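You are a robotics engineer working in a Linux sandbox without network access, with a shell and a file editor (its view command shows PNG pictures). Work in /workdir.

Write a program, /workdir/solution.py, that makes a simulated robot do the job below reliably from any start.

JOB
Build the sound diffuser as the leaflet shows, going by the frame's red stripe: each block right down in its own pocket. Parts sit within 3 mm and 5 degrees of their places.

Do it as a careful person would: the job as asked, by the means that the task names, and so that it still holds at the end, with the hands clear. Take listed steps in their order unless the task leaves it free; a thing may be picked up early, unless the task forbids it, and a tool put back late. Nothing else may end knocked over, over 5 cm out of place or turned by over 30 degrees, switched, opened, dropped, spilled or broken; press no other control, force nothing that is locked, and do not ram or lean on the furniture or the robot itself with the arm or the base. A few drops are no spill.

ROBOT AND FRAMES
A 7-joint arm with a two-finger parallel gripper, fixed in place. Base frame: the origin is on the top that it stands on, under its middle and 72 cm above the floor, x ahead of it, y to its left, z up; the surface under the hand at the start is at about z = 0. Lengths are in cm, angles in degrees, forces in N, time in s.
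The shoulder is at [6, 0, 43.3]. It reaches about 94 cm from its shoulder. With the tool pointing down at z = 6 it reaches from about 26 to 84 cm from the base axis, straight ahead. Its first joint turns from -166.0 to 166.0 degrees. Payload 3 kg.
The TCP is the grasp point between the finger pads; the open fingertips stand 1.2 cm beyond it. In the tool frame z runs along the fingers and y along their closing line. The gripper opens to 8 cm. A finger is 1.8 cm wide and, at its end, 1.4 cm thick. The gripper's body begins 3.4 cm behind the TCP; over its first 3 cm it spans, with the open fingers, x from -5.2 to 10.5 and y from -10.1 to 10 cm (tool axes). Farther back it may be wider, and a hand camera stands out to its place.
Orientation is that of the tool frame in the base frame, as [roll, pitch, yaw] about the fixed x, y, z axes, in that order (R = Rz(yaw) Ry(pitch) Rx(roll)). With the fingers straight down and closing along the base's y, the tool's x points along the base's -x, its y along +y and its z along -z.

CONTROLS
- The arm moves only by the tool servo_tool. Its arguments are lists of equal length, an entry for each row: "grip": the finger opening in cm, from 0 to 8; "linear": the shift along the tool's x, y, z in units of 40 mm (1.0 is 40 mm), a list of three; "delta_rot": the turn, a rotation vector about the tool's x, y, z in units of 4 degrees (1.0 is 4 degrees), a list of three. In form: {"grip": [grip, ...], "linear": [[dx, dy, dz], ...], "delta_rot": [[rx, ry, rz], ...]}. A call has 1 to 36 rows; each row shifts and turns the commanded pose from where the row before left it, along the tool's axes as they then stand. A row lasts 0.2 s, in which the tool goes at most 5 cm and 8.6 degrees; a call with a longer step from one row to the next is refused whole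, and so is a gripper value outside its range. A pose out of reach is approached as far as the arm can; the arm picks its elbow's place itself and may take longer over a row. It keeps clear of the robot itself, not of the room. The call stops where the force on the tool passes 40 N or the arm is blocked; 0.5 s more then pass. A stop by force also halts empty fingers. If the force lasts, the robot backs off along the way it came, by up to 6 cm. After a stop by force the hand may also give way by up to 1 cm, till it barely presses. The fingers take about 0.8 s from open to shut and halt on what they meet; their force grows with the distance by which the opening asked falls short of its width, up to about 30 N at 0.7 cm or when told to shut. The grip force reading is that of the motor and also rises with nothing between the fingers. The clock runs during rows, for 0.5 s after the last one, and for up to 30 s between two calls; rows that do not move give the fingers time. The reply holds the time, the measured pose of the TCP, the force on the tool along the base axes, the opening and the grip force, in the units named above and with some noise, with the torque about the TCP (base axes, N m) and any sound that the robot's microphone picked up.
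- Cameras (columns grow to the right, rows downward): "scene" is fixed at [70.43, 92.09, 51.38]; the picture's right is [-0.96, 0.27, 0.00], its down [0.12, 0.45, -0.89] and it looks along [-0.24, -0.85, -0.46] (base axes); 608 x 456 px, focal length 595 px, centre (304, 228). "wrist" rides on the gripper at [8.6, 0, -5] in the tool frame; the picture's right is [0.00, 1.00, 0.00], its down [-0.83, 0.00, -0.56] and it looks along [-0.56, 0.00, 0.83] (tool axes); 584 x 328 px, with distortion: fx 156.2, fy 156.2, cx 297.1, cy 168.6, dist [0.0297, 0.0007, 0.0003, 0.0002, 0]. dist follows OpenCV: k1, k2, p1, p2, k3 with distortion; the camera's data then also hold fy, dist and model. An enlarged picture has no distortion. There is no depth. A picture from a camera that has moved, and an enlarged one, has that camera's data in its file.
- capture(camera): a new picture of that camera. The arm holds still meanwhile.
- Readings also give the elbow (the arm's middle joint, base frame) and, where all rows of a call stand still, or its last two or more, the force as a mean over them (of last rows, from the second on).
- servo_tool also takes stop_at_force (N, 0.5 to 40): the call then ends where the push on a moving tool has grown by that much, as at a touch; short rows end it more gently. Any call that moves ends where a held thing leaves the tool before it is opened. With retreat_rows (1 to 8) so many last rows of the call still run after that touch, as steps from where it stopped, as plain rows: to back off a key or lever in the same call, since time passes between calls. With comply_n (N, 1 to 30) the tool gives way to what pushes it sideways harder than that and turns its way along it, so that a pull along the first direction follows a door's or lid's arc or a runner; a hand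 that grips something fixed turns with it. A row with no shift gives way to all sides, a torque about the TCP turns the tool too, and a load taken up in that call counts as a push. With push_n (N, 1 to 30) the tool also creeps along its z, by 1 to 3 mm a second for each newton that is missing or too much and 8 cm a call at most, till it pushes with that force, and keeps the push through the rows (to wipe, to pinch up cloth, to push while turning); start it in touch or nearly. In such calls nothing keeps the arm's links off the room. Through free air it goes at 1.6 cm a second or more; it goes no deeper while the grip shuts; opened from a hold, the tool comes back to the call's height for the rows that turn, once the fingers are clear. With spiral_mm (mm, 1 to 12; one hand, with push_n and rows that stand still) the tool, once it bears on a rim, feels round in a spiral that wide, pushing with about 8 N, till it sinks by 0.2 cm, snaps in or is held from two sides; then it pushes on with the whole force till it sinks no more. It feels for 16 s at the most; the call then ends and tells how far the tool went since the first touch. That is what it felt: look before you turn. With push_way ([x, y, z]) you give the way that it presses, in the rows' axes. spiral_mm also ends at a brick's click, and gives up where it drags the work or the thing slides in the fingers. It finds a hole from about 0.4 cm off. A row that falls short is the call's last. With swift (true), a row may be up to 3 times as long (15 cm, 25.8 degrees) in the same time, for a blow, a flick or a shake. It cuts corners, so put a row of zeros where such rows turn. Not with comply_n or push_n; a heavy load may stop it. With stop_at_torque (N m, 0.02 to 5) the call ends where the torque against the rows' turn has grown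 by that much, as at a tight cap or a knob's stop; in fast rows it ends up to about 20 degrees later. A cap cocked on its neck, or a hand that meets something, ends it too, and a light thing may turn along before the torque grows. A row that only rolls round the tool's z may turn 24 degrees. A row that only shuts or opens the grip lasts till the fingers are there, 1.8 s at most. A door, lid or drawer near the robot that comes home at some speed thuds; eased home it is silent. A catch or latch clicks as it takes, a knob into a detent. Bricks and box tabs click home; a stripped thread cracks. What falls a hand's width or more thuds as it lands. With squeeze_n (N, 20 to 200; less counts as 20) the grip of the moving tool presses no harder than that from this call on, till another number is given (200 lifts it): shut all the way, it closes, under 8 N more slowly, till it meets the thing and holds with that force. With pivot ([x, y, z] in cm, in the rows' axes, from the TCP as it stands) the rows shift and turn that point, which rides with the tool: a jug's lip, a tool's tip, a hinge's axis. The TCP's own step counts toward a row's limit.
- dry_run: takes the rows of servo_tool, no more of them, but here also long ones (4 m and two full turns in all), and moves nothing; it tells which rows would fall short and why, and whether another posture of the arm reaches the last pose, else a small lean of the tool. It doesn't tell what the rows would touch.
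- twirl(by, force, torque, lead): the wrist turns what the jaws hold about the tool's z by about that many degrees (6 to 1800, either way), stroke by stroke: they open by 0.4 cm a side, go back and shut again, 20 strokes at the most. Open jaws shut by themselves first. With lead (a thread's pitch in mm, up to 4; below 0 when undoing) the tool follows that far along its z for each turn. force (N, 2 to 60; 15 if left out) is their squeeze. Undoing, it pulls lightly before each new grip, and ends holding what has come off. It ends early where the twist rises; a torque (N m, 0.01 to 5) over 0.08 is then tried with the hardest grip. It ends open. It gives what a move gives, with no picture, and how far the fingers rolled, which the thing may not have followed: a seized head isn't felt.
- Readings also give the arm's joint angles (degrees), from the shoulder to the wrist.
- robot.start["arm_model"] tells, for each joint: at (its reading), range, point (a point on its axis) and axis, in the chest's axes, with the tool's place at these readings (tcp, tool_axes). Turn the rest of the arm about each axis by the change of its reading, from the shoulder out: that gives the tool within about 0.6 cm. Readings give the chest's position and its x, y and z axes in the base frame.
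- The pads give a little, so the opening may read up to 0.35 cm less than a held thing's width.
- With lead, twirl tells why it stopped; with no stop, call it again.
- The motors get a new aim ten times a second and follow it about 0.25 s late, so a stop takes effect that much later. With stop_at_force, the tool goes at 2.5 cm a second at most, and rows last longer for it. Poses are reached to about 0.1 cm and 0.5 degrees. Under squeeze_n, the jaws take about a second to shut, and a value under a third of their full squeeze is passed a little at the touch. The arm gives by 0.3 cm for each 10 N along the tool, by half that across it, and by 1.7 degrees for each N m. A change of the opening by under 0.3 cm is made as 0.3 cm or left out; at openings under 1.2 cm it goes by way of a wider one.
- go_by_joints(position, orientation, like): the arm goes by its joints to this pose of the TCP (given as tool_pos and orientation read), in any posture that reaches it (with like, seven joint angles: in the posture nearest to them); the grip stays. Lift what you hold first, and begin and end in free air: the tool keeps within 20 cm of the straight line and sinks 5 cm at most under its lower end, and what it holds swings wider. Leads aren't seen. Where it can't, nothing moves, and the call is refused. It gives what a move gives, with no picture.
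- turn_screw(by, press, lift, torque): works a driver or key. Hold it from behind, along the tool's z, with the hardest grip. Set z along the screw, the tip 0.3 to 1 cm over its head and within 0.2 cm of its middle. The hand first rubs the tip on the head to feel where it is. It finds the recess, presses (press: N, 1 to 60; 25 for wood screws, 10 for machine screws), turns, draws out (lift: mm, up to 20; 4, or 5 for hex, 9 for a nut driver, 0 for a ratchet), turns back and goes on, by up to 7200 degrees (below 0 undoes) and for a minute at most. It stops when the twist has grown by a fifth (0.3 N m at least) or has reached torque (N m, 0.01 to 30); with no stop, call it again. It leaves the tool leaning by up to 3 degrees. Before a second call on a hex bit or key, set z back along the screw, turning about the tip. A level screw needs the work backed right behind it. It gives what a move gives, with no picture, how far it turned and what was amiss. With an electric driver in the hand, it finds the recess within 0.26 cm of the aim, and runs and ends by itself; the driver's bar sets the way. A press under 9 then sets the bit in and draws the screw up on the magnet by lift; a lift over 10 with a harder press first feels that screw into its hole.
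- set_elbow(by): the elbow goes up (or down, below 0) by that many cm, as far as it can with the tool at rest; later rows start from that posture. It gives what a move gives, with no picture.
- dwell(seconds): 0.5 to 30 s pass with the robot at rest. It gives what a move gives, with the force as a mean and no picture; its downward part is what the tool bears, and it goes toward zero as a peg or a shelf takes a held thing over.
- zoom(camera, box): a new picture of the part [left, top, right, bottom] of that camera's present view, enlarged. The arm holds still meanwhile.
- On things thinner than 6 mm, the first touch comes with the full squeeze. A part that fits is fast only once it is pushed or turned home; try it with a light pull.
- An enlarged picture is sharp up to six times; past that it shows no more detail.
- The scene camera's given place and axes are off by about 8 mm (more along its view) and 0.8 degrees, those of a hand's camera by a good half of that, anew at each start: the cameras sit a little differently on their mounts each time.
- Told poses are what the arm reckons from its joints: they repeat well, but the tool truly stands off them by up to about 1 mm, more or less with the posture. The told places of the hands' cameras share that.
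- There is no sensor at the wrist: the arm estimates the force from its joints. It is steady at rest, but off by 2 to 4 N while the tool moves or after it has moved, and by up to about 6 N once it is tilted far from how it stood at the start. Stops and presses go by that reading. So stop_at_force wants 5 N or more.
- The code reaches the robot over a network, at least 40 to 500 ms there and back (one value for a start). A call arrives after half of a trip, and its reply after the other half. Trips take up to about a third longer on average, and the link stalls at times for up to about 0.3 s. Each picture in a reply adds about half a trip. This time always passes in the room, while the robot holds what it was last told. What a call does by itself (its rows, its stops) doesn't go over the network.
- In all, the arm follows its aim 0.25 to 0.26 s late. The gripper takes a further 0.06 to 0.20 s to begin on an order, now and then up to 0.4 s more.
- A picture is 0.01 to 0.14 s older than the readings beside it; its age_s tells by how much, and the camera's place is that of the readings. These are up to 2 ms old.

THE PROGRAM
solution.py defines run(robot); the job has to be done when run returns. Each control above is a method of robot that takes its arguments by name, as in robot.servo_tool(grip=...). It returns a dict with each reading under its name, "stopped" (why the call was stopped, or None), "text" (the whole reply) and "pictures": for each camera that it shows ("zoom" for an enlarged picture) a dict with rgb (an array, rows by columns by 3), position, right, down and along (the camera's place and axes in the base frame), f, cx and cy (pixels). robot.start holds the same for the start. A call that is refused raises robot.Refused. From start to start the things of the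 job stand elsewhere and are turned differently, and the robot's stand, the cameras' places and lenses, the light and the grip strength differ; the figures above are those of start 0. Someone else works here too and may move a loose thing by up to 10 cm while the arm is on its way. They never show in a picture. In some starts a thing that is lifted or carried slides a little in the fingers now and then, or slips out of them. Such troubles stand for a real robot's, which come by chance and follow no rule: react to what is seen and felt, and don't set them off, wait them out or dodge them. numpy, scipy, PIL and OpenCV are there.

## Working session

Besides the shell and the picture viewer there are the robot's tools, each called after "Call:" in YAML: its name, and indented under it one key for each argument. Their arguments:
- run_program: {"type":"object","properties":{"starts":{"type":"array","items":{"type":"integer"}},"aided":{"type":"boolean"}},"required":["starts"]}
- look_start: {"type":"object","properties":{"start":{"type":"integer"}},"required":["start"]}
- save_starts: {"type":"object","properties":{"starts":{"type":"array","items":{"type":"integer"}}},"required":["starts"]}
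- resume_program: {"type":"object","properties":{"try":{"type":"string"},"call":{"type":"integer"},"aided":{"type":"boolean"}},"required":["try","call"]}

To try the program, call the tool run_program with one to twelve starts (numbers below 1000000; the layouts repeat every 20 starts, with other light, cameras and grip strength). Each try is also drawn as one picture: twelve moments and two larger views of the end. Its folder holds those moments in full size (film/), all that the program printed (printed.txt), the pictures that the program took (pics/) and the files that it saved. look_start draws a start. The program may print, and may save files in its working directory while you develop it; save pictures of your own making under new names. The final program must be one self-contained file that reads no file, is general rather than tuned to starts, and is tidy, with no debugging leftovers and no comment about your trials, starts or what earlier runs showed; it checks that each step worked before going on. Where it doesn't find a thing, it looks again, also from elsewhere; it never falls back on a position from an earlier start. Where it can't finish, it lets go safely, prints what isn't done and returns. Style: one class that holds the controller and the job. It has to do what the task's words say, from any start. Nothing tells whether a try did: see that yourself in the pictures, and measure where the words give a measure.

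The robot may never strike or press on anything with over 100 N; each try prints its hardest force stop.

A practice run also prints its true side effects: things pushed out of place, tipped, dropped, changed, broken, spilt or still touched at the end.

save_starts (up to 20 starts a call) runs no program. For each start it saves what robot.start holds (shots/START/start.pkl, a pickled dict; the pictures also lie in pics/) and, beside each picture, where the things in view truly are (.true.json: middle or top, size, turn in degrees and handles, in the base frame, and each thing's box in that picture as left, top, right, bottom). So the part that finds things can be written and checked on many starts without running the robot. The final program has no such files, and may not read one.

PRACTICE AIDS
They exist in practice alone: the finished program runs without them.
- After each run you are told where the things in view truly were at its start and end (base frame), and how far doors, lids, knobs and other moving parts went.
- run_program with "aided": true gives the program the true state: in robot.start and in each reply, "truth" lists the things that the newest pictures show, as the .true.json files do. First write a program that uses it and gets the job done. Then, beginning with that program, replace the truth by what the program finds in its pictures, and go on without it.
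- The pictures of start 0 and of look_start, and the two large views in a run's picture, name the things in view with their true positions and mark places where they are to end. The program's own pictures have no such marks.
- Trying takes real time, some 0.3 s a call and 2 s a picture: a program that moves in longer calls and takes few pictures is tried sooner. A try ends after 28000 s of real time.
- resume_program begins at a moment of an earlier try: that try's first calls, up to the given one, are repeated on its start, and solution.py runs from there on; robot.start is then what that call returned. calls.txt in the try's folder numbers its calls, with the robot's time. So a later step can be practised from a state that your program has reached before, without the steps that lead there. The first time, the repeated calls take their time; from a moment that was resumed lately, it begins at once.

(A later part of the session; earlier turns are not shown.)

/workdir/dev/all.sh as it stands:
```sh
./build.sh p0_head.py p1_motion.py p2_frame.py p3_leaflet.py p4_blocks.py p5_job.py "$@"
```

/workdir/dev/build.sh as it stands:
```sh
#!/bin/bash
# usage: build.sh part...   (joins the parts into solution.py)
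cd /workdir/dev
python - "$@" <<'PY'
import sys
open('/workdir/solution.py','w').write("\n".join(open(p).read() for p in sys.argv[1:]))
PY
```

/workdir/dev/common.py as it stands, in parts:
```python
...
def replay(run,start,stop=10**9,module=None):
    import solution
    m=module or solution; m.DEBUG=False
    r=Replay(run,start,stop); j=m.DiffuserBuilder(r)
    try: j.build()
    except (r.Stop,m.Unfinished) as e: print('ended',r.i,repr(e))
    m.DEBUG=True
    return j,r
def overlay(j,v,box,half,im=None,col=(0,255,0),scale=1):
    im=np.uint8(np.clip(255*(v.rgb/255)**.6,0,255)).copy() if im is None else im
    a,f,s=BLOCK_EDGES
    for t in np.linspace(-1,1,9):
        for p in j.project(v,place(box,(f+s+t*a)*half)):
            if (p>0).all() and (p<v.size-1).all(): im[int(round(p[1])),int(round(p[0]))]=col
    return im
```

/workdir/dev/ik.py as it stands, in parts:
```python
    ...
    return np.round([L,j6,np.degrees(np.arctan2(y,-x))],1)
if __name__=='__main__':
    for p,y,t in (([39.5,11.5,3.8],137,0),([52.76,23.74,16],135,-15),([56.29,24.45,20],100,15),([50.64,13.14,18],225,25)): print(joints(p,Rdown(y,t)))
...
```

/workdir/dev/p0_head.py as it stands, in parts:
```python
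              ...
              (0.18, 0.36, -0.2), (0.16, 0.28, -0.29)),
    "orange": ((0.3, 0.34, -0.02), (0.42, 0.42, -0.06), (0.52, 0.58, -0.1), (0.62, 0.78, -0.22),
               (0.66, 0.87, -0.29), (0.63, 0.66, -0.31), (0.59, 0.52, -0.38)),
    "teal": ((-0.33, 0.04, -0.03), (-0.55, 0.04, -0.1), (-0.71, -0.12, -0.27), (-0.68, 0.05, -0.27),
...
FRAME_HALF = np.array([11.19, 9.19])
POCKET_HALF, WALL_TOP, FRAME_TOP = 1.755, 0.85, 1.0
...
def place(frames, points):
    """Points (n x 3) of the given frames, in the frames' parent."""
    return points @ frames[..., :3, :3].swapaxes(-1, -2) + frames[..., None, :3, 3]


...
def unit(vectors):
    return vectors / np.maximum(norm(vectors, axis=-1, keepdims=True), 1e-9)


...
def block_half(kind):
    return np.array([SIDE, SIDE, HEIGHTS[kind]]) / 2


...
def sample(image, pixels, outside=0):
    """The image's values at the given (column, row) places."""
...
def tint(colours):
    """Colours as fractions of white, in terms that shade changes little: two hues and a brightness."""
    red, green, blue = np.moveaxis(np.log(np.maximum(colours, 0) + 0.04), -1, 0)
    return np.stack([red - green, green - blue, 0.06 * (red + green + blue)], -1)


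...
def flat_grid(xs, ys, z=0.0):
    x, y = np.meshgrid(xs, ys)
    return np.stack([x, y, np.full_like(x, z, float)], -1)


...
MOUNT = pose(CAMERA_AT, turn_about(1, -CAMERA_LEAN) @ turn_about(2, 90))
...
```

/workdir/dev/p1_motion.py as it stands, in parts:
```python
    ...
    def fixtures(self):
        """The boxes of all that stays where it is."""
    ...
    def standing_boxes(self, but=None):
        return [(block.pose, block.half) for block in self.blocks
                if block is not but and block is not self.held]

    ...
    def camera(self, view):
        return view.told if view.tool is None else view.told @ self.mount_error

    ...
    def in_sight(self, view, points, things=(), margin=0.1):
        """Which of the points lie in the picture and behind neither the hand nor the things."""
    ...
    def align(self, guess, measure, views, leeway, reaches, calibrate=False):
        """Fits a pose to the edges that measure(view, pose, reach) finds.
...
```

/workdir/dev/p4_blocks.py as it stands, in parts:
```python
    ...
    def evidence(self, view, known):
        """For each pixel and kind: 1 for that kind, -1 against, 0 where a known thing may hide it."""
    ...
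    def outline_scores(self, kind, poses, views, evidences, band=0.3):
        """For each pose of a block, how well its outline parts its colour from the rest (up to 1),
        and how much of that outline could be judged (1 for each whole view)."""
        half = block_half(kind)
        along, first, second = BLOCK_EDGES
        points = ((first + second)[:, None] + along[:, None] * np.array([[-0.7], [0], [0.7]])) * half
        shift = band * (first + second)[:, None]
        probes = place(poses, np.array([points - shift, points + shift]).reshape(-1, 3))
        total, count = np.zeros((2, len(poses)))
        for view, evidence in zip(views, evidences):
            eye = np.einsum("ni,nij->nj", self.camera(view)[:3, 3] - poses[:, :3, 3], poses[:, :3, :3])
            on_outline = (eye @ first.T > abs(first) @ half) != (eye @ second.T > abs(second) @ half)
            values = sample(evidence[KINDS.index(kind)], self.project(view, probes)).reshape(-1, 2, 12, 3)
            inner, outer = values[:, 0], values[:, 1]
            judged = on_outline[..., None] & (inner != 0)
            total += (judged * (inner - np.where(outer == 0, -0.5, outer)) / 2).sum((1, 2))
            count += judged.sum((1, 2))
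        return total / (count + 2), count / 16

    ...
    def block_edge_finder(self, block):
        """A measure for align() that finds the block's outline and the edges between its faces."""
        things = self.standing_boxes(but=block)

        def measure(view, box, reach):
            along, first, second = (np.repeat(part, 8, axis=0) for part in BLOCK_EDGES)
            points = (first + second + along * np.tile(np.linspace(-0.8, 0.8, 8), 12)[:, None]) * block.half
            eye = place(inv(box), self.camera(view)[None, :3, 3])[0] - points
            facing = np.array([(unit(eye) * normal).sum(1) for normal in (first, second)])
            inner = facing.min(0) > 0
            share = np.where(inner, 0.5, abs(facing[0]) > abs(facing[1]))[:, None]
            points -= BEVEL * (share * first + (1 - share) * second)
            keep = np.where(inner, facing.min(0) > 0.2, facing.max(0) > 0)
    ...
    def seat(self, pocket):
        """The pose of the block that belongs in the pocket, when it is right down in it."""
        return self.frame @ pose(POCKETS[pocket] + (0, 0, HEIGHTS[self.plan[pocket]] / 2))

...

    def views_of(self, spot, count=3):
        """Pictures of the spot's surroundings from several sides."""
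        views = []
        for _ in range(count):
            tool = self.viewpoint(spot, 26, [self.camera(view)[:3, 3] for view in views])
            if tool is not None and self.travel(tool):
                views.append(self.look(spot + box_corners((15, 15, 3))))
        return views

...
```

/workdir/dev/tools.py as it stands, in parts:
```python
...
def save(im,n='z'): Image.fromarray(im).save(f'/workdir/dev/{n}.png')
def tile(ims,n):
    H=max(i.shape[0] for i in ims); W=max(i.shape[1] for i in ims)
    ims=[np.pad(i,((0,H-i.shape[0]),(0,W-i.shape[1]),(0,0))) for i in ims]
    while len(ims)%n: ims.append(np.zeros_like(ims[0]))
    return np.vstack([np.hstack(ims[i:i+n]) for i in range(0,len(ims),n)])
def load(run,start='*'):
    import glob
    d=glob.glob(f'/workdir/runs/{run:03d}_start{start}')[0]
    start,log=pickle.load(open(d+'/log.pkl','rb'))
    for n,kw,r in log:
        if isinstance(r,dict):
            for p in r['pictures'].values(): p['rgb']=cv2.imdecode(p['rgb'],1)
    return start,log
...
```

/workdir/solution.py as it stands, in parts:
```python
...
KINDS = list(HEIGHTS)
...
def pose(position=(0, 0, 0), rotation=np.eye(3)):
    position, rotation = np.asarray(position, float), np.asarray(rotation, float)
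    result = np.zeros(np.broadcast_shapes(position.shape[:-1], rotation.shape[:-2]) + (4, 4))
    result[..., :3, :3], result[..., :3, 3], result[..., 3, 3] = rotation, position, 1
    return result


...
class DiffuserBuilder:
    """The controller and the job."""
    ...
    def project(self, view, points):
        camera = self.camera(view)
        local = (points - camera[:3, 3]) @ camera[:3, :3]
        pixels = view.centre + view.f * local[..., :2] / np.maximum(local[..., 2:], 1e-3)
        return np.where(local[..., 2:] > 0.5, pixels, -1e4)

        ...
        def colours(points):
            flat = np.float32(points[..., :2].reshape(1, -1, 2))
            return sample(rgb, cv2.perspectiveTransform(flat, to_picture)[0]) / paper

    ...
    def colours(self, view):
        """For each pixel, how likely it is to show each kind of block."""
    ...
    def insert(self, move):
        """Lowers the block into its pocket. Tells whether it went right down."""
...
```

View /workdir/runs/009_start18/film.png

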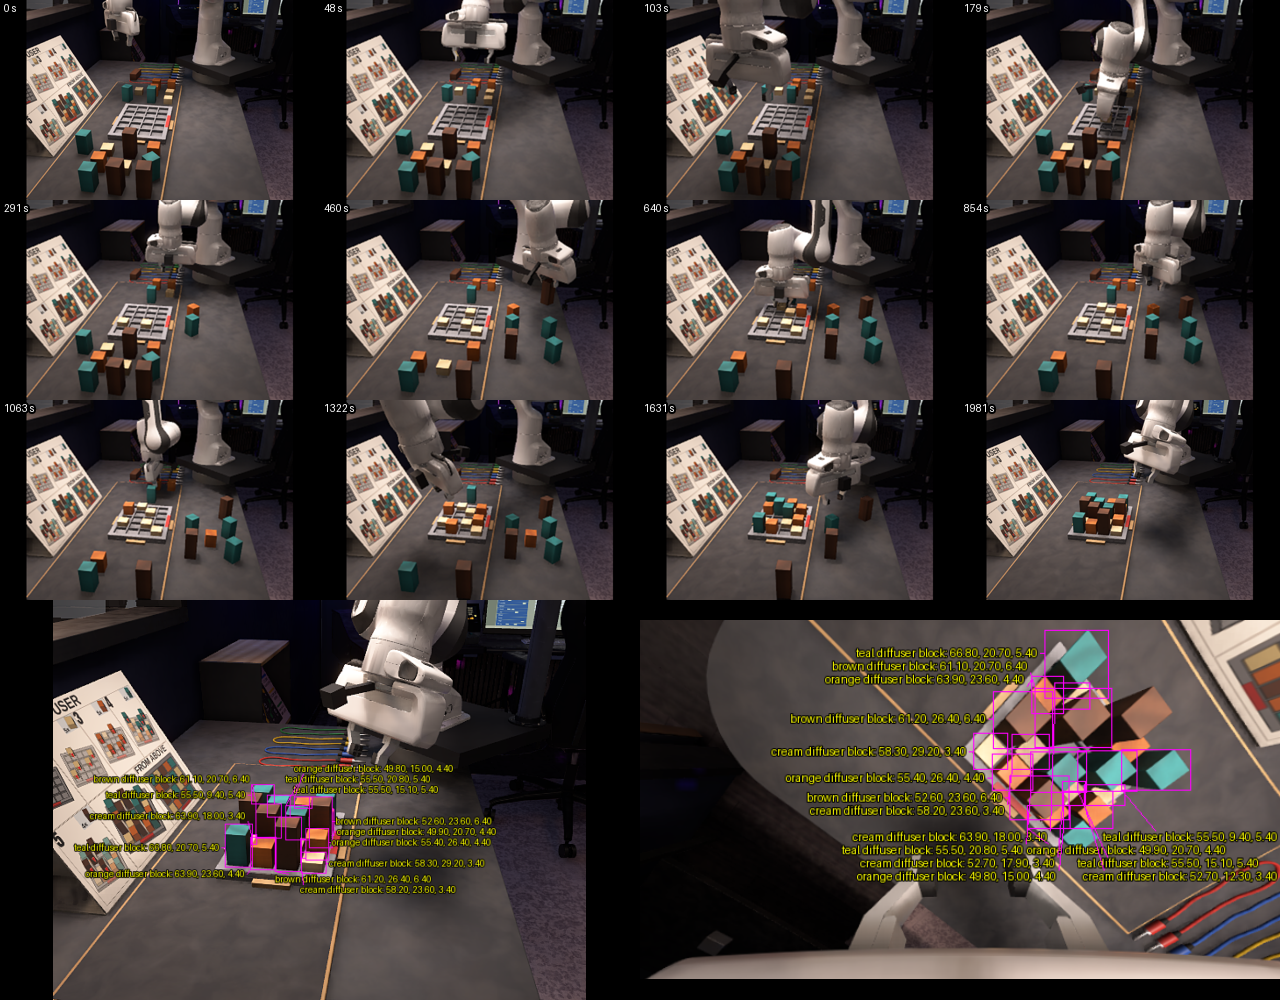

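```bash
cd /workdir/dev; cmp ../solution.py ../runs/009_start18/solution.py; cat > t1.py <<'E'
from common import *
import solution,time
rec=[]
orig=solution.DiffuserBuilder.is_there
def spy(self,block,views):
    r=orig(self,block,views)
    rec.append((self.robot.i,SimpleNamespace(**vars(block)),views,r,[SimpleNamespace(**vars(b)) for b in self.blocks]))
    return r
solution.DiffuserBuilder.is_there=spy
t=time.time()
j,r=replay(9,18,300)
print(time.time()-t)
bad=[x for x in rec if x[3] is False]
ims=[]
for i,b,vs,res,bl in bad[:12]:
    v=vs[0]; print(i,b.kind,b.pose[:3,3].round(1),len(vs))
    im=overlay(j,v,b.pose,b.half)
    c=j.project(v,b.pose[None,:3,3])[0].astype(int)
    col=np.uint8(255*j.colours(v)[...,KINDS.index(b.kind)])[...,None].repeat(3,2)
    crop=lambda a: cv2.resize(np.pad(a,((80,80),(80,80),(0,0)))[c[1]+20:c[1]+140,c[0]+20:c[0]+140],None,fx=1.8,fy=1.8)
    ims+=[crop(im),crop(col)]
tools.save(tools.tile(ims,6))
print(v.size, v.f)
E
python t1.py 2>&1 | tail -20
```

```text
frame [56.75 20.    1.44] 0.99
calibrated [56.821 19.455  2.145] -134.9 0.9 6 [-0.4   0.15 -0.55] [-0.16 -0.26  0.35]
white [196.55371 182.12695 181.75293]
ended 300 Stop()
68.10141134262085
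216 orange [49.7 20.8  4.4] 1
216 cream [52.5 12.4  3.3] 1
238 orange [49.6 20.7  4.5] 1
238 cream [52.6 12.4  3.3] 1
264 cream [58.2 23.7  3.5] 1
264 cream [52.6 12.4  3.4] 1
273 orange [49.6 20.7  4.5] 1
283 orange [49.6 20.7  4.5] 1
291 cream [58.1 23.6  3.4] 1
299 orange [49.7 20.7  4.5] 1
[584 327] 160.8
```

View /workdir/dev/z.png

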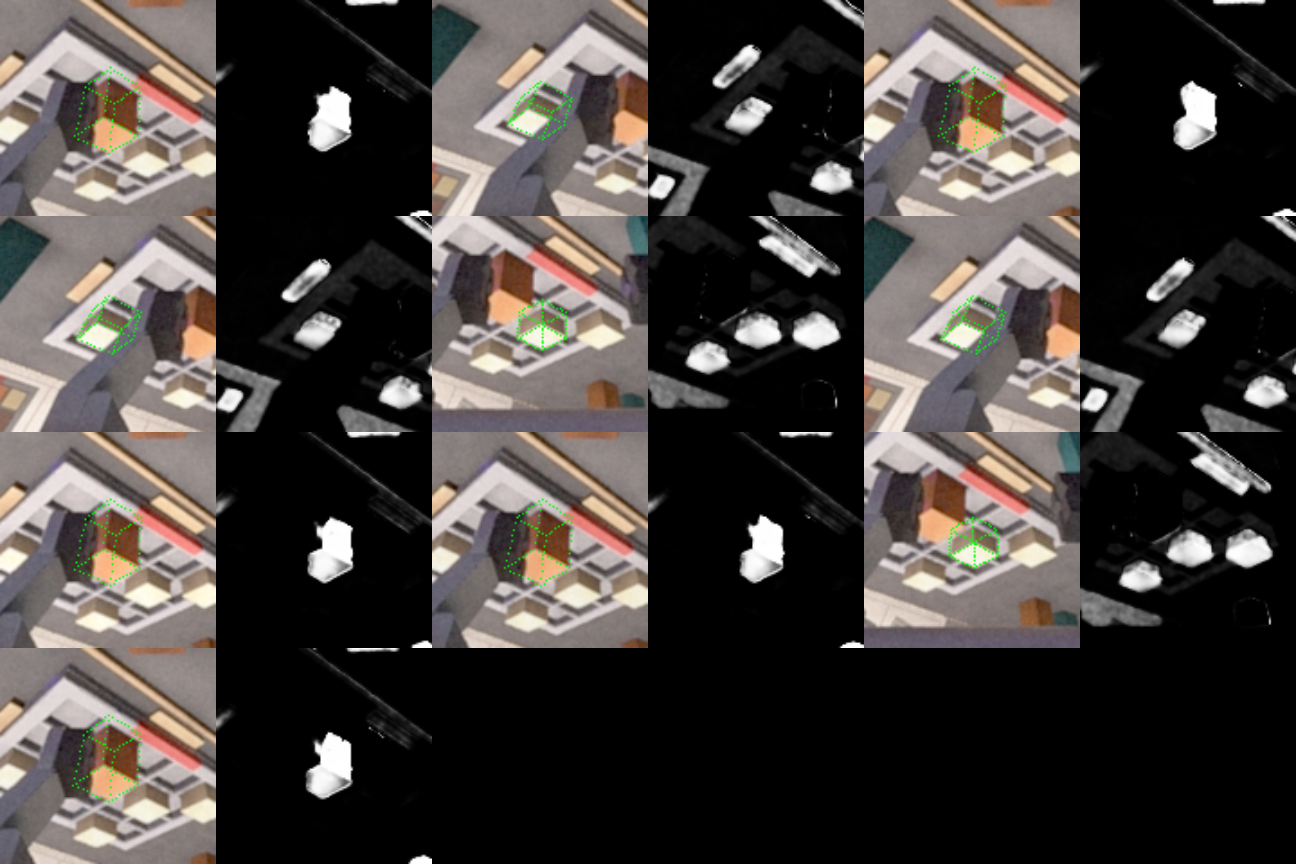

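```bash
cd /workdir/dev; cp ../solution.py old_solution.py; cat > t2.py <<'E'
# collect (view, world) pairs from the logged runs
import sys,pickle; sys.path.insert(0,'/workdir/dev')
from common import *
import solution
out=[]
orig=solution.DiffuserBuilder.look
def spy(self,points=None):
    v=orig(self,points)
    if self.parking is not None:
        out.append(dict(i=self.robot.i,rgb=np.uint8(v.rgb),told=v.told,f=v.f,centre=v.centre,opening=v.opening,held=self.held is not None,who=sys._getframe(1).f_code.co_name,
           blocks=[(b.kind,b.pose.copy(),b.pocket) for b in self.blocks if b is not self.held]))
    return v
solution.DiffuserBuilder.look=spy
s=int(sys.argv[1])
try: j,r=replay(9,s,int(sys.argv[2]))
except Exception as e: raise
pickle.dump((dict(frame=j.frame,white=j.white,mount_error=j.mount_error,plan=j.plan,leaflet=j.leaflet),out),open(f'/tmp/world{s}.pkl','wb'))
print(len(out))
E
wc -l ../runs/009_start18/calls.txt ../runs/009_start3/calls.txt
(OMP_NUM_THREADS=1 python t2.py 18 740 > /tmp/a.txt 2>&1 &  OMP_NUM_THREADS=1 python t2.py 3 360 > /tmp/b.txt 2>&1; wait); tail -3 /tmp/a.txt /tmp/b.txt
```

```text
  755 ../runs/009_start18/calls.txt
  739 ../runs/009_start3/calls.txt
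 1494 totaltail: option used in invalid context -- 3
```

```bash
cd /workdir/dev; tail -n 3 /tmp/a.txt; tail -n 3 /tmp/b.txt; cat > t3.py <<'E'
from common import *
def world(s):
    w,out=pickle.load(open(f'/tmp/world{s}.pkl','rb'))
    j=DiffuserBuilder(SimpleNamespace(start={})); j.__dict__.update(w)
    return j,out
def mk(j,o):
    rgb=np.float32(o['rgb'])
    j.blocks=[SimpleNamespace(kind=k,pose=p.copy(),half=block_half(k),pocket=pk,in_hand=None) for k,p,pk in o['blocks']]
    return SimpleNamespace(rgb=rgb,log=cv2.GaussianBlur(np.log(rgb+12),(0,0),.7),told=o['told'],f=o['f'],centre=o['centre'],size=np.array(rgb.shape[1::-1]),tool=o['told']@inv(MOUNT),opening=o['opening'],colours=None)
def top(j,b,v,shift=(0,0,0)):
    axis=abs(b.pose[2,:3]).argmax()
    pts=np.roll(flat_grid(*[np.linspace(-.7,.7,5)]*2,np.sign(b.pose[2,axis])).reshape(-1,3),axis+1,axis=1)*b.half
    P=place(b.pose,pts)+shift
    seen=j.in_sight(v,P,j.standing_boxes(but=b)+[j.leaflet],margin=.3)
    eye=j.camera(v)[:3,3]-P.mean(0)
    if seen.sum()<12 or norm(eye)>40 or eye[2]<0.4*norm(eye): return None
    return sample(j.colours(v)[...,KINDS.index(b.kind)],j.project(v,P[seen])).mean()
if __name__=='__main__':
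  for s in (18,3):
    j,out=world(s); res={k:[] for k in KINDS}; neg={k:[] for k in KINDS}; low=[]
    for o in out:
        if o['held']: continue
        v=mk(j,o)
        for b in j.blocks:
            x=top(j,b,v)
            if x is not None:
                res[b.kind].append(x)
                if x<.5: low.append((o['i'],b.kind,b.pose[:3,3].round(1).tolist(),round(float(x),2)))
                a=np.random.rand()*6.28; y=top(j,b,v,np.array([np.cos(a),np.sin(a),0])*3)
                if y is not None and not b.pocket: neg[b.kind].append(y)
    for k in KINDS: print(s,k,len(res[k]),np.percentile(res[k],[0,1,5,25,50]).round(2),'moved 3cm:',np.percentile(neg[k] or [0],[25,50,75,90]).round(2))
    print(len(low),low[:25])
E
python t3.py
```

```text
white [196.55371 182.12695 181.75293]
ended 740 Stop()
233
white [219.83057 210.30273 207.17627]
ended 360 Stop()
111
18 cream 473 [0.4  0.8  0.84 0.93 0.97] moved 3cm: [0.11 0.19 0.25 0.28]
18 orange 356 [0.47 0.61 0.7  0.86 0.99] moved 3cm: [0.07 0.16 0.35 0.55]
18 teal 238 [1. 1. 1. 1. 1.] moved 3cm: [0.13 0.19 0.39 0.76]
18 brown 105 [0.59 0.6  0.86 0.94 0.97] moved 3cm: [0.06 0.15 0.4  0.68]
3 [(380, 'orange', [50.1, 20.3, 5.1], 0.49), (403, 'orange', [58.2, 12.4, 4.4], 0.47), (617, 'cream', [58.1, 23.6, 3.4], 0.4)]
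3 cream 243 [0.41 0.5  0.66 0.91 0.95] moved 3cm: [0.1  0.24 0.3  0.35]
3 orange 201 [0.19 0.32 0.46 0.8  0.99] moved 3cm: [0.03 0.11 0.22 0.43]
3 teal 86 [0.4  0.91 1.   1.   1.  ] moved 3cm: [0.09 0.16 0.23 0.7 ]
3 brown 47 [0.12 0.43 0.81 0.95 0.96] moved 3cm: [0.14 0.32 0.69 0.93]
18 [(54, 'teal', [44.3, 6.7, 4.5], 0.4), (162, 'brown', [79.4, 41.8, 5.5], 0.12), (215, 'cream', [52.8, 12.4, 3.3], 0.41), (236, 'cream', [64.0, 18.1, 3.4], 0.45), (292, 'orange', [49.8, 15.3, 4.3], 0.41), (294, 'orange', [49.8, 15.3, 4.3], 0.19), (302, 'orange', [49.8, 20.9, 4.4], 0.5), (310, 'orange', [49.8, 20.9, 4.4], 0.2), (310, 'orange', [49.8, 15.3, 4.3], 0.32), (310, 'orange', [55.6, 26.5, 4.3], 0.41), (310, 'orange', [57.8, 11.8, 5.1], 0.4), (326, 'cream', [64.0, 18.1, 3.4], 0.48), (326, 'orange', [49.8, 15.3, 4.3], 0.46), (342, 'orange', [49.8, 20.9, 4.4], 0.32), (342, 'orange', [49.8, 15.3, 4.3], 0.44), (350, 'orange', [49.8, 20.9, 4.4], 0.5), (358, 'orange', [49.8, 20.9, 4.4], 0.43), (358, 'orange', [49.8, 15.3, 4.3], 0.45)]
```

```bash
cd /workdir/dev; cat > t4.py <<'E'
from t3 import *
j,out=world(3); ims=[]
for o in out:
    if o['held']: continue
    v=mk(j,o)
    for b in j.blocks:
        x=top(j,b,v)
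        if x is not None and x<.42:
            im=overlay(j,v,b.pose,b.half,im=np.uint8(v.rgb).copy())
            P=b.pose[None,:3,3]+(0,0,b.half[2]); c=j.project(v,P)[0].astype(int)
            rgb=cv2.GaussianBlur(v.rgb,(0,0),1.5)[c[1],c[0]]
            print(o['i'],b.kind,rgb.round(),tint(rgb/j.white).round(2),j.colours(v)[c[1],c[0]].round(2))
            crop=lambda a: cv2.resize(np.pad(a,((80,80),(80,80),(0,0)))[c[1]+20:c[1]+140,c[0]+20:c[0]+140],None,fx=2,fy=2)
            ims+=[crop(im)]
tools.save(tools.tile(ims,5))
E
python t4.py
```

```text
54 teal [210. 206. 204.] [-0.03 -0.01  0.  ] [0.13 0.   0.   0.  ]
162 brown [42. 32. 28.] [ 0.18  0.1  -0.29] [0.04 0.   0.   0.04]
215 cream [249. 245. 229.] [-0.03  0.05  0.03] [0.39 0.   0.   0.  ]
292 orange [254. 176. 106.] [ 0.31  0.46 -0.03] [0.   0.29 0.   0.  ]
294 orange [232. 183. 136.] [ 0.18  0.27 -0.02] [0.77 0.14 0.   0.09]
310 orange [253. 175. 104.] [ 0.31  0.48 -0.03] [0.   0.26 0.   0.  ]
310 orange [254. 190. 118.] [ 0.23  0.43 -0.02] [0.01 0.3  0.   0.  ]
310 orange [254. 168.  97.] [ 0.35  0.5  -0.04] [0.   0.57 0.   0.  ]
310 orange [226. 162. 104.] [ 0.28  0.4  -0.05] [0.01 0.67 0.   0.  ]
342 orange [255. 170. 102.] [ 0.34  0.47 -0.04] [0.  0.6 0.  0. ]
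```

View /workdir/dev/z.png

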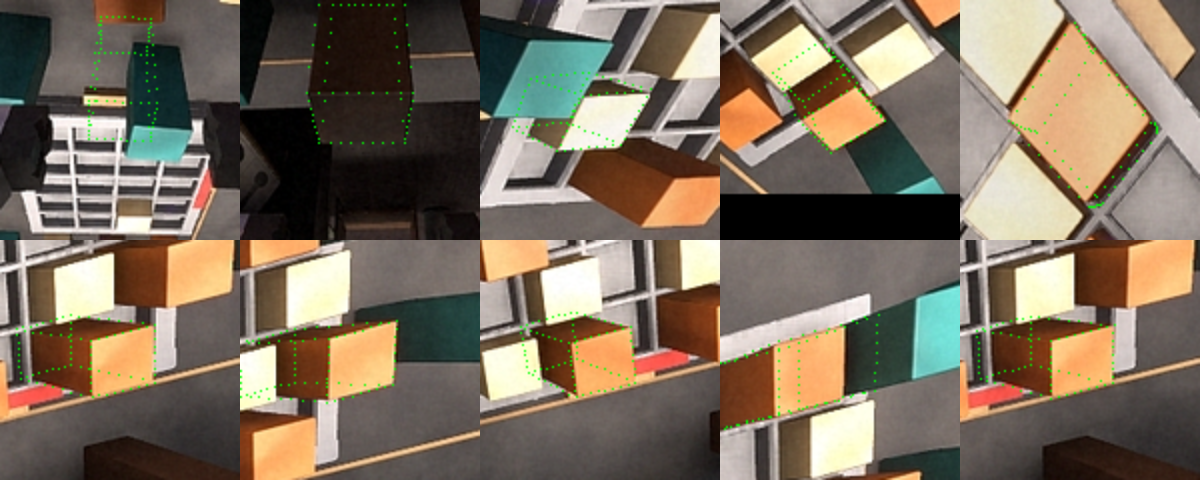

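```bash
cd /workdir/dev; python - <<'E'
import re
s=open('p0_head.py').read()
s=s.replace('''    "orange": ((0.3, 0.34, -0.02), (0.42, 0.42, -0.06), (0.52, 0.58, -0.1), (0.62, 0.78, -0.22),
               (0.66, 0.87, -0.29), (0.63, 0.66, -0.31), (0.59, 0.52, -0.38)),''','''    "orange": ((0.22, 0.35, -0.01), (0.3, 0.34, -0.02), (0.31, 0.46, -0.02), (0.42, 0.42, -0.06),
               (0.52, 0.58, -0.1), (0.62, 0.78, -0.22), (0.66, 0.87, -0.29), (0.63, 0.66, -0.31),
               (0.59, 0.52, -0.38)),''')
open('p0_head.py','w').write(s)
E
./all.sh rec.py; cat > t5.py <<'E'
from t3 import *
def faces(j,b,v,shift=(0,0,0)):
    grid=flat_grid(*[np.linspace(-.7,.7,4)]*2,1.0).reshape(-1,3)
    pts=np.concatenate([np.roll(grid*sg,ax,axis=1) for ax in range(3) for sg in (1,-1)])
    nor=np.trunc(pts)
    box=pose(shift)@b.pose
    P=place(box,pts*b.half)
    eye=j.camera(v)[:3,3]-P
    w=np.maximum(((nor@box[:3,:3].T)*unit(eye)).sum(1)-.15,0)
    seen=j.in_sight(v,P,j.standing_boxes(but=b)+j.fixtures()[1:],margin=.3)
    if (w*seen).sum()<0.5*w.sum() or norm(eye[0])>40: return None
    return np.average(sample(j.colours(v)[...,KINDS.index(b.kind)],j.project(v,P)),weights=w*seen)
if __name__=='__main__':
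  for s in (18,3):
    j,out=world(s); res={k:[] for k in KINDS}; neg={k:[] for k in KINDS}; low=[]
    for o in out:
        if o['held']: continue
        v=mk(j,o)
        for b in j.blocks:
            x=faces(j,b,v)
            if x is not None:
                res[b.kind].append(x)
                if x<.55: low.append((o['i'],b.kind,b.pose[:3,3].round(1).tolist(),round(float(x),2)))
                a=np.random.rand()*6.28; y=faces(j,b,v,np.array([np.cos(a),np.sin(a),0])*3)
                if y is not None and not b.pocket: neg[b.kind].append(y)
    for k in KINDS: print(s,k,len(res[k]),np.percentile(res[k],[0,1,5,25,50]).round(2),'moved 3cm:',np.percentile(neg[k] or [0],[25,50,75,90]).round(2))
    print(len(low),low[:25])
E
python t5.py
```

```text
18 cream 456 [0.35 0.63 0.68 0.81 0.88] moved 3cm: [0.15 0.2  0.29 0.34]
18 orange 387 [0.6  0.75 0.81 0.91 0.97] moved 3cm: [0.17 0.29 0.4  0.51]
18 teal 276 [0.84 0.91 0.96 1.   1.  ] moved 3cm: [0.2  0.31 0.48 0.66]
18 brown 130 [0.76 0.77 0.85 0.96 0.98] moved 3cm: [0.26 0.39 0.52 0.67]
1 [(617, 'cream', [58.1, 23.6, 3.4], 0.35)]
3 cream 226 [0.57 0.6  0.68 0.79 0.89] moved 3cm: [0.16 0.21 0.33 0.38]
3 orange 200 [0.37 0.61 0.76 0.85 0.96] moved 3cm: [0.13 0.23 0.35 0.46]
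3 teal 96 [0.45 0.79 0.97 1.   1.  ] moved 3cm: [0.24 0.41 0.53 0.72]
3 brown 75 [0.63 0.77 0.9  0.93 0.98] moved 3cm: [0.29 0.46 0.65 0.78]
3 [(54, 'teal', [44.3, 6.7, 4.5], 0.45), (234, 'orange', [64.0, 23.7, 4.4], 0.53), (294, 'orange', [49.8, 15.3, 4.3], 0.37)]
```

```bash
cd /workdir/dev; python - <<'E'
s=open('p4_blocks.py').read()
s=s.replace('''        total, count = np.zeros((2, len(poses)))
''','''        sunk = abs(place(inv(self.frame), probes[:, :36])) < (*FRAME_HALF, FRAME_TOP + band)
        sunk = sunk.all(-1).reshape(-1, 12, 3)
        total, count = np.zeros((2, len(poses)))
''')
s=s.replace("judged = on_outline[..., None] & (inner != 0)","judged = on_outline[..., None] & ~sunk & (inner != 0)")
s=s.replace("        things = self.standing_boxes(but=block)\n\n        def measure","        things = self.standing_boxes(but=block) + self.fixtures()[1:2]\n\n        def measure")
open('p4_blocks.py','w').write(s)
E
./all.sh rec.py; cat > t6.py <<'E'
from t5 import *
nudges = pose(flat_grid(*[(-0.2, 0, 0.2)] * 2).reshape(-1, 3))
def old(j,b,v,ev,shift=(0,0,0)):
    sc,sh=j.outline_scores(b.kind,nudges@pose(shift)@b.pose,[v],[ev],band=.4)
    return sc.max() if sh.min()>.45 else np.nan
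import sys
s=int(sys.argv[1])
j,out=world(s); R=[]
for o in out[::2]:
    if o['held']: continue
    v=mk(j,o)
    for b in j.blocks:
        x=faces(j,b,v)
        if x is None: continue
        ev=j.evidence(v,[c for c in j.blocks if c is not b])
        a=np.random.rand()*6.28; d=np.array([np.cos(a),np.sin(a),0])
        R.append((KINDS.index(b.kind),b.pocket is not None,x,old(j,b,v,ev),faces(j,b,v,1.5*d) or np.nan,old(j,b,v,ev,1.5*d),faces(j,b,v,3*d) or np.nan,old(j,b,v,ev,3*d)))
R=np.array(R,float)
for seated in (0,1):
  for k in range(4):
    r=R[(R[:,0]==k)&(R[:,1]==seated)]
    if len(r): print(s,KINDS[k],seated,len(r),'outline',np.nanpercentile(r[:,3],[0,2,10,50]).round(2),'1.5cm',np.nanpercentile(r[:,5],[50,90]).round(2),'3cm',np.nanpercentile(r[:,7],[50,90]).round(2))
E
(OMP_NUM_THREADS=1 python t6.py 18 > /tmp/a.txt 2>&1 &  OMP_NUM_THREADS=1 python t6.py 3 > /tmp/b.txt 2>&1; wait); cat /tmp/a.txt /tmp/b.txt
```

```text
18 cream 0 14 outline [0.7  0.71 0.73 0.76] 1.5cm [0.24 0.44] 3cm [0.06 0.21]
18 orange 0 94 outline [0.43 0.43 0.72 0.84] 1.5cm [0.26 0.47] 3cm [0.09 0.24]
18 teal 0 122 outline [0.72 0.77 0.85 0.87] 1.5cm [0.25 0.52] 3cm [0.1  0.21]
18 brown 0 72 outline [0.63 0.66 0.84 0.89] 1.5cm [0.23 0.48] 3cm [0.09 0.18]
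18 cream 1 217 outline [0.49 0.51 0.62 0.73] 1.5cm [0.24 0.41] 3cm [0.08 0.2 ]
18 orange 1 124 outline [0.48 0.59 0.67 0.76] 1.5cm [0.22 0.38] 3cm [0.09 0.25]
18 teal 1 20 outline [0.63 0.64 0.65 0.74] 1.5cm [0.31 0.37] 3cm [0.1  0.28]
18 brown 1 6 outline [0.7  0.7  0.7  0.74] 1.5cm [0.21 0.31] 3cm [0.17 0.21]
3 cream 0 17 outline [0.52 0.57 0.72 0.78] 1.5cm [0.32 0.54] 3cm [0.09 0.28]
3 orange 0 38 outline [0.74 0.79 0.83 0.87] 1.5cm [0.27 0.44] 3cm [0.08 0.21]
3 teal 0 46 outline [0.01 0.68 0.82 0.86] 1.5cm [0.25 0.55] 3cm [0.1  0.29]
3 brown 0 50 outline [0.62 0.67 0.7  0.83] 1.5cm [0.23 0.51] 3cm [0.1  0.24]
3 cream 1 79 outline [0.42 0.51 0.63 0.73] 1.5cm [0.24 0.38] 3cm [0.11 0.23]
3 orange 1 54 outline [0.56 0.56 0.67 0.78] 1.5cm [0.25 0.48] 3cm [0.09 0.22]
3 teal 1 12 outline [0.68 0.69 0.73 0.79] 1.5cm [0.22 0.34] 3cm [0.08 0.15]
```

```bash
cd /workdir/dev; cat > t7.py <<'E'
from t3 import *
import sys,time
s=int(sys.argv[1])
j,out=world(s); R=[]
i=0
while i<len(out)-2:
    if all(o['who']=='views_of' for o in out[i:i+3]):
        vs=[mk(j,o) for o in out[i:i+3]]; i+=3
        t=time.time()
        for b in j.blocks:
            p0=b.pose.copy()
            if b.pocket: b.pose=p0=j.seat(b.pocket)
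            upward = abs(b.pose[2, :3])
            fit,ag,doubt=j.align(b.pose,j.block_edge_finder(b),vs,(.5,.5,.5,1e-3,1e-3,8),(0.6, 0.45, 0.3, 0.2, 0.15))
            R.append((KINDS.index(b.kind),b.pocket is not None,ag,doubt[:3].max(),*(fit-p0)[:3,3]))
    else: i+=1
print(time.time()-t)
R=np.array(R,float)
for seated in (0,1):
  for k in range(4):
    r=R[(R[:,0]==k)&(R[:,1]==seated)&(R[:,3]<.08)]
    if len(r): print(s,KINDS[k],seated,len(r),'ag',np.percentile(r[:,2],[0,5,50]).round(2),'xy',np.percentile(norm(r[:,4:6],axis=1),[50,95,100]).round(2),'z',np.percentile(r[:,6],[0,5,50,95,100]).round(2))
E
(OMP_NUM_THREADS=1 python t7.py 18 > /tmp/a.txt 2>&1 &  OMP_NUM_THREADS=1 python t7.py 3 > /tmp/b.txt 2>&1; wait); cat /tmp/a.txt /tmp/b.txt
```

```text
0.8680973052978516
18 orange 0 39 ag [0.31 0.33 0.91] xy [0.1  0.25 0.31] z [-0.12 -0.11  0.08  0.19  0.2 ]
18 teal 0 66 ag [0.74 0.9  0.97] xy [0.06 0.18 0.22] z [-0.18 -0.02  0.07  0.15  0.16]
18 brown 0 40 ag [0.62 0.85 0.96] xy [0.11 0.16 0.17] z [-0.06 -0.06  0.01  0.14  0.16]
18 cream 1 124 ag [0.61 0.65 0.78] xy [0.09 0.17 0.25] z [-0.13 -0.05  0.    0.09  0.2 ]
18 orange 1 55 ag [0.7  0.76 0.87] xy [0.15 0.21 0.31] z [-0.1  -0.07  0.03  0.09  0.18]
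18 teal 1 11 ag [0.75 0.75 0.84] xy [0.16 0.29 0.29] z [-0.05 -0.05  0.03  0.08  0.08]
18 brown 1 3 ag [0.7  0.71 0.87] xy [0.21 0.27 0.27] z [-0.02 -0.02  0.    0.04  0.04]
1.1055195331573486
3 cream 0 2 ag [0.7  0.71 0.75] xy [0.03 0.05 0.06] z [0.01 0.01 0.03 0.05 0.05]
3 orange 0 16 ag [0.61 0.64 0.79] xy [0.08 0.15 0.18] z [-0.06 -0.05 -0.01  0.05  0.1 ]
3 teal 0 18 ag [0.86 0.91 0.95] xy [0.03 0.08 0.09] z [-0.07 -0.06  0.02  0.09  0.11]
3 brown 0 40 ag [0.91 0.93 0.95] xy [0.06 0.25 0.25] z [-0.11 -0.07 -0.02  0.07  0.08]
3 cream 1 53 ag [0.66 0.67 0.75] xy [0.11 0.17 0.21] z [-0.09 -0.07 -0.01  0.1   0.13]
3 orange 1 31 ag [0.8  0.83 0.91] xy [0.11 0.14 0.15] z [-0.05 -0.03  0.02  0.07  0.08]
3 teal 1 5 ag [0.81 0.81 0.83] xy [0.14 0.17 0.17] z [-0.02 -0.01  0.02  0.04  0.05]
```

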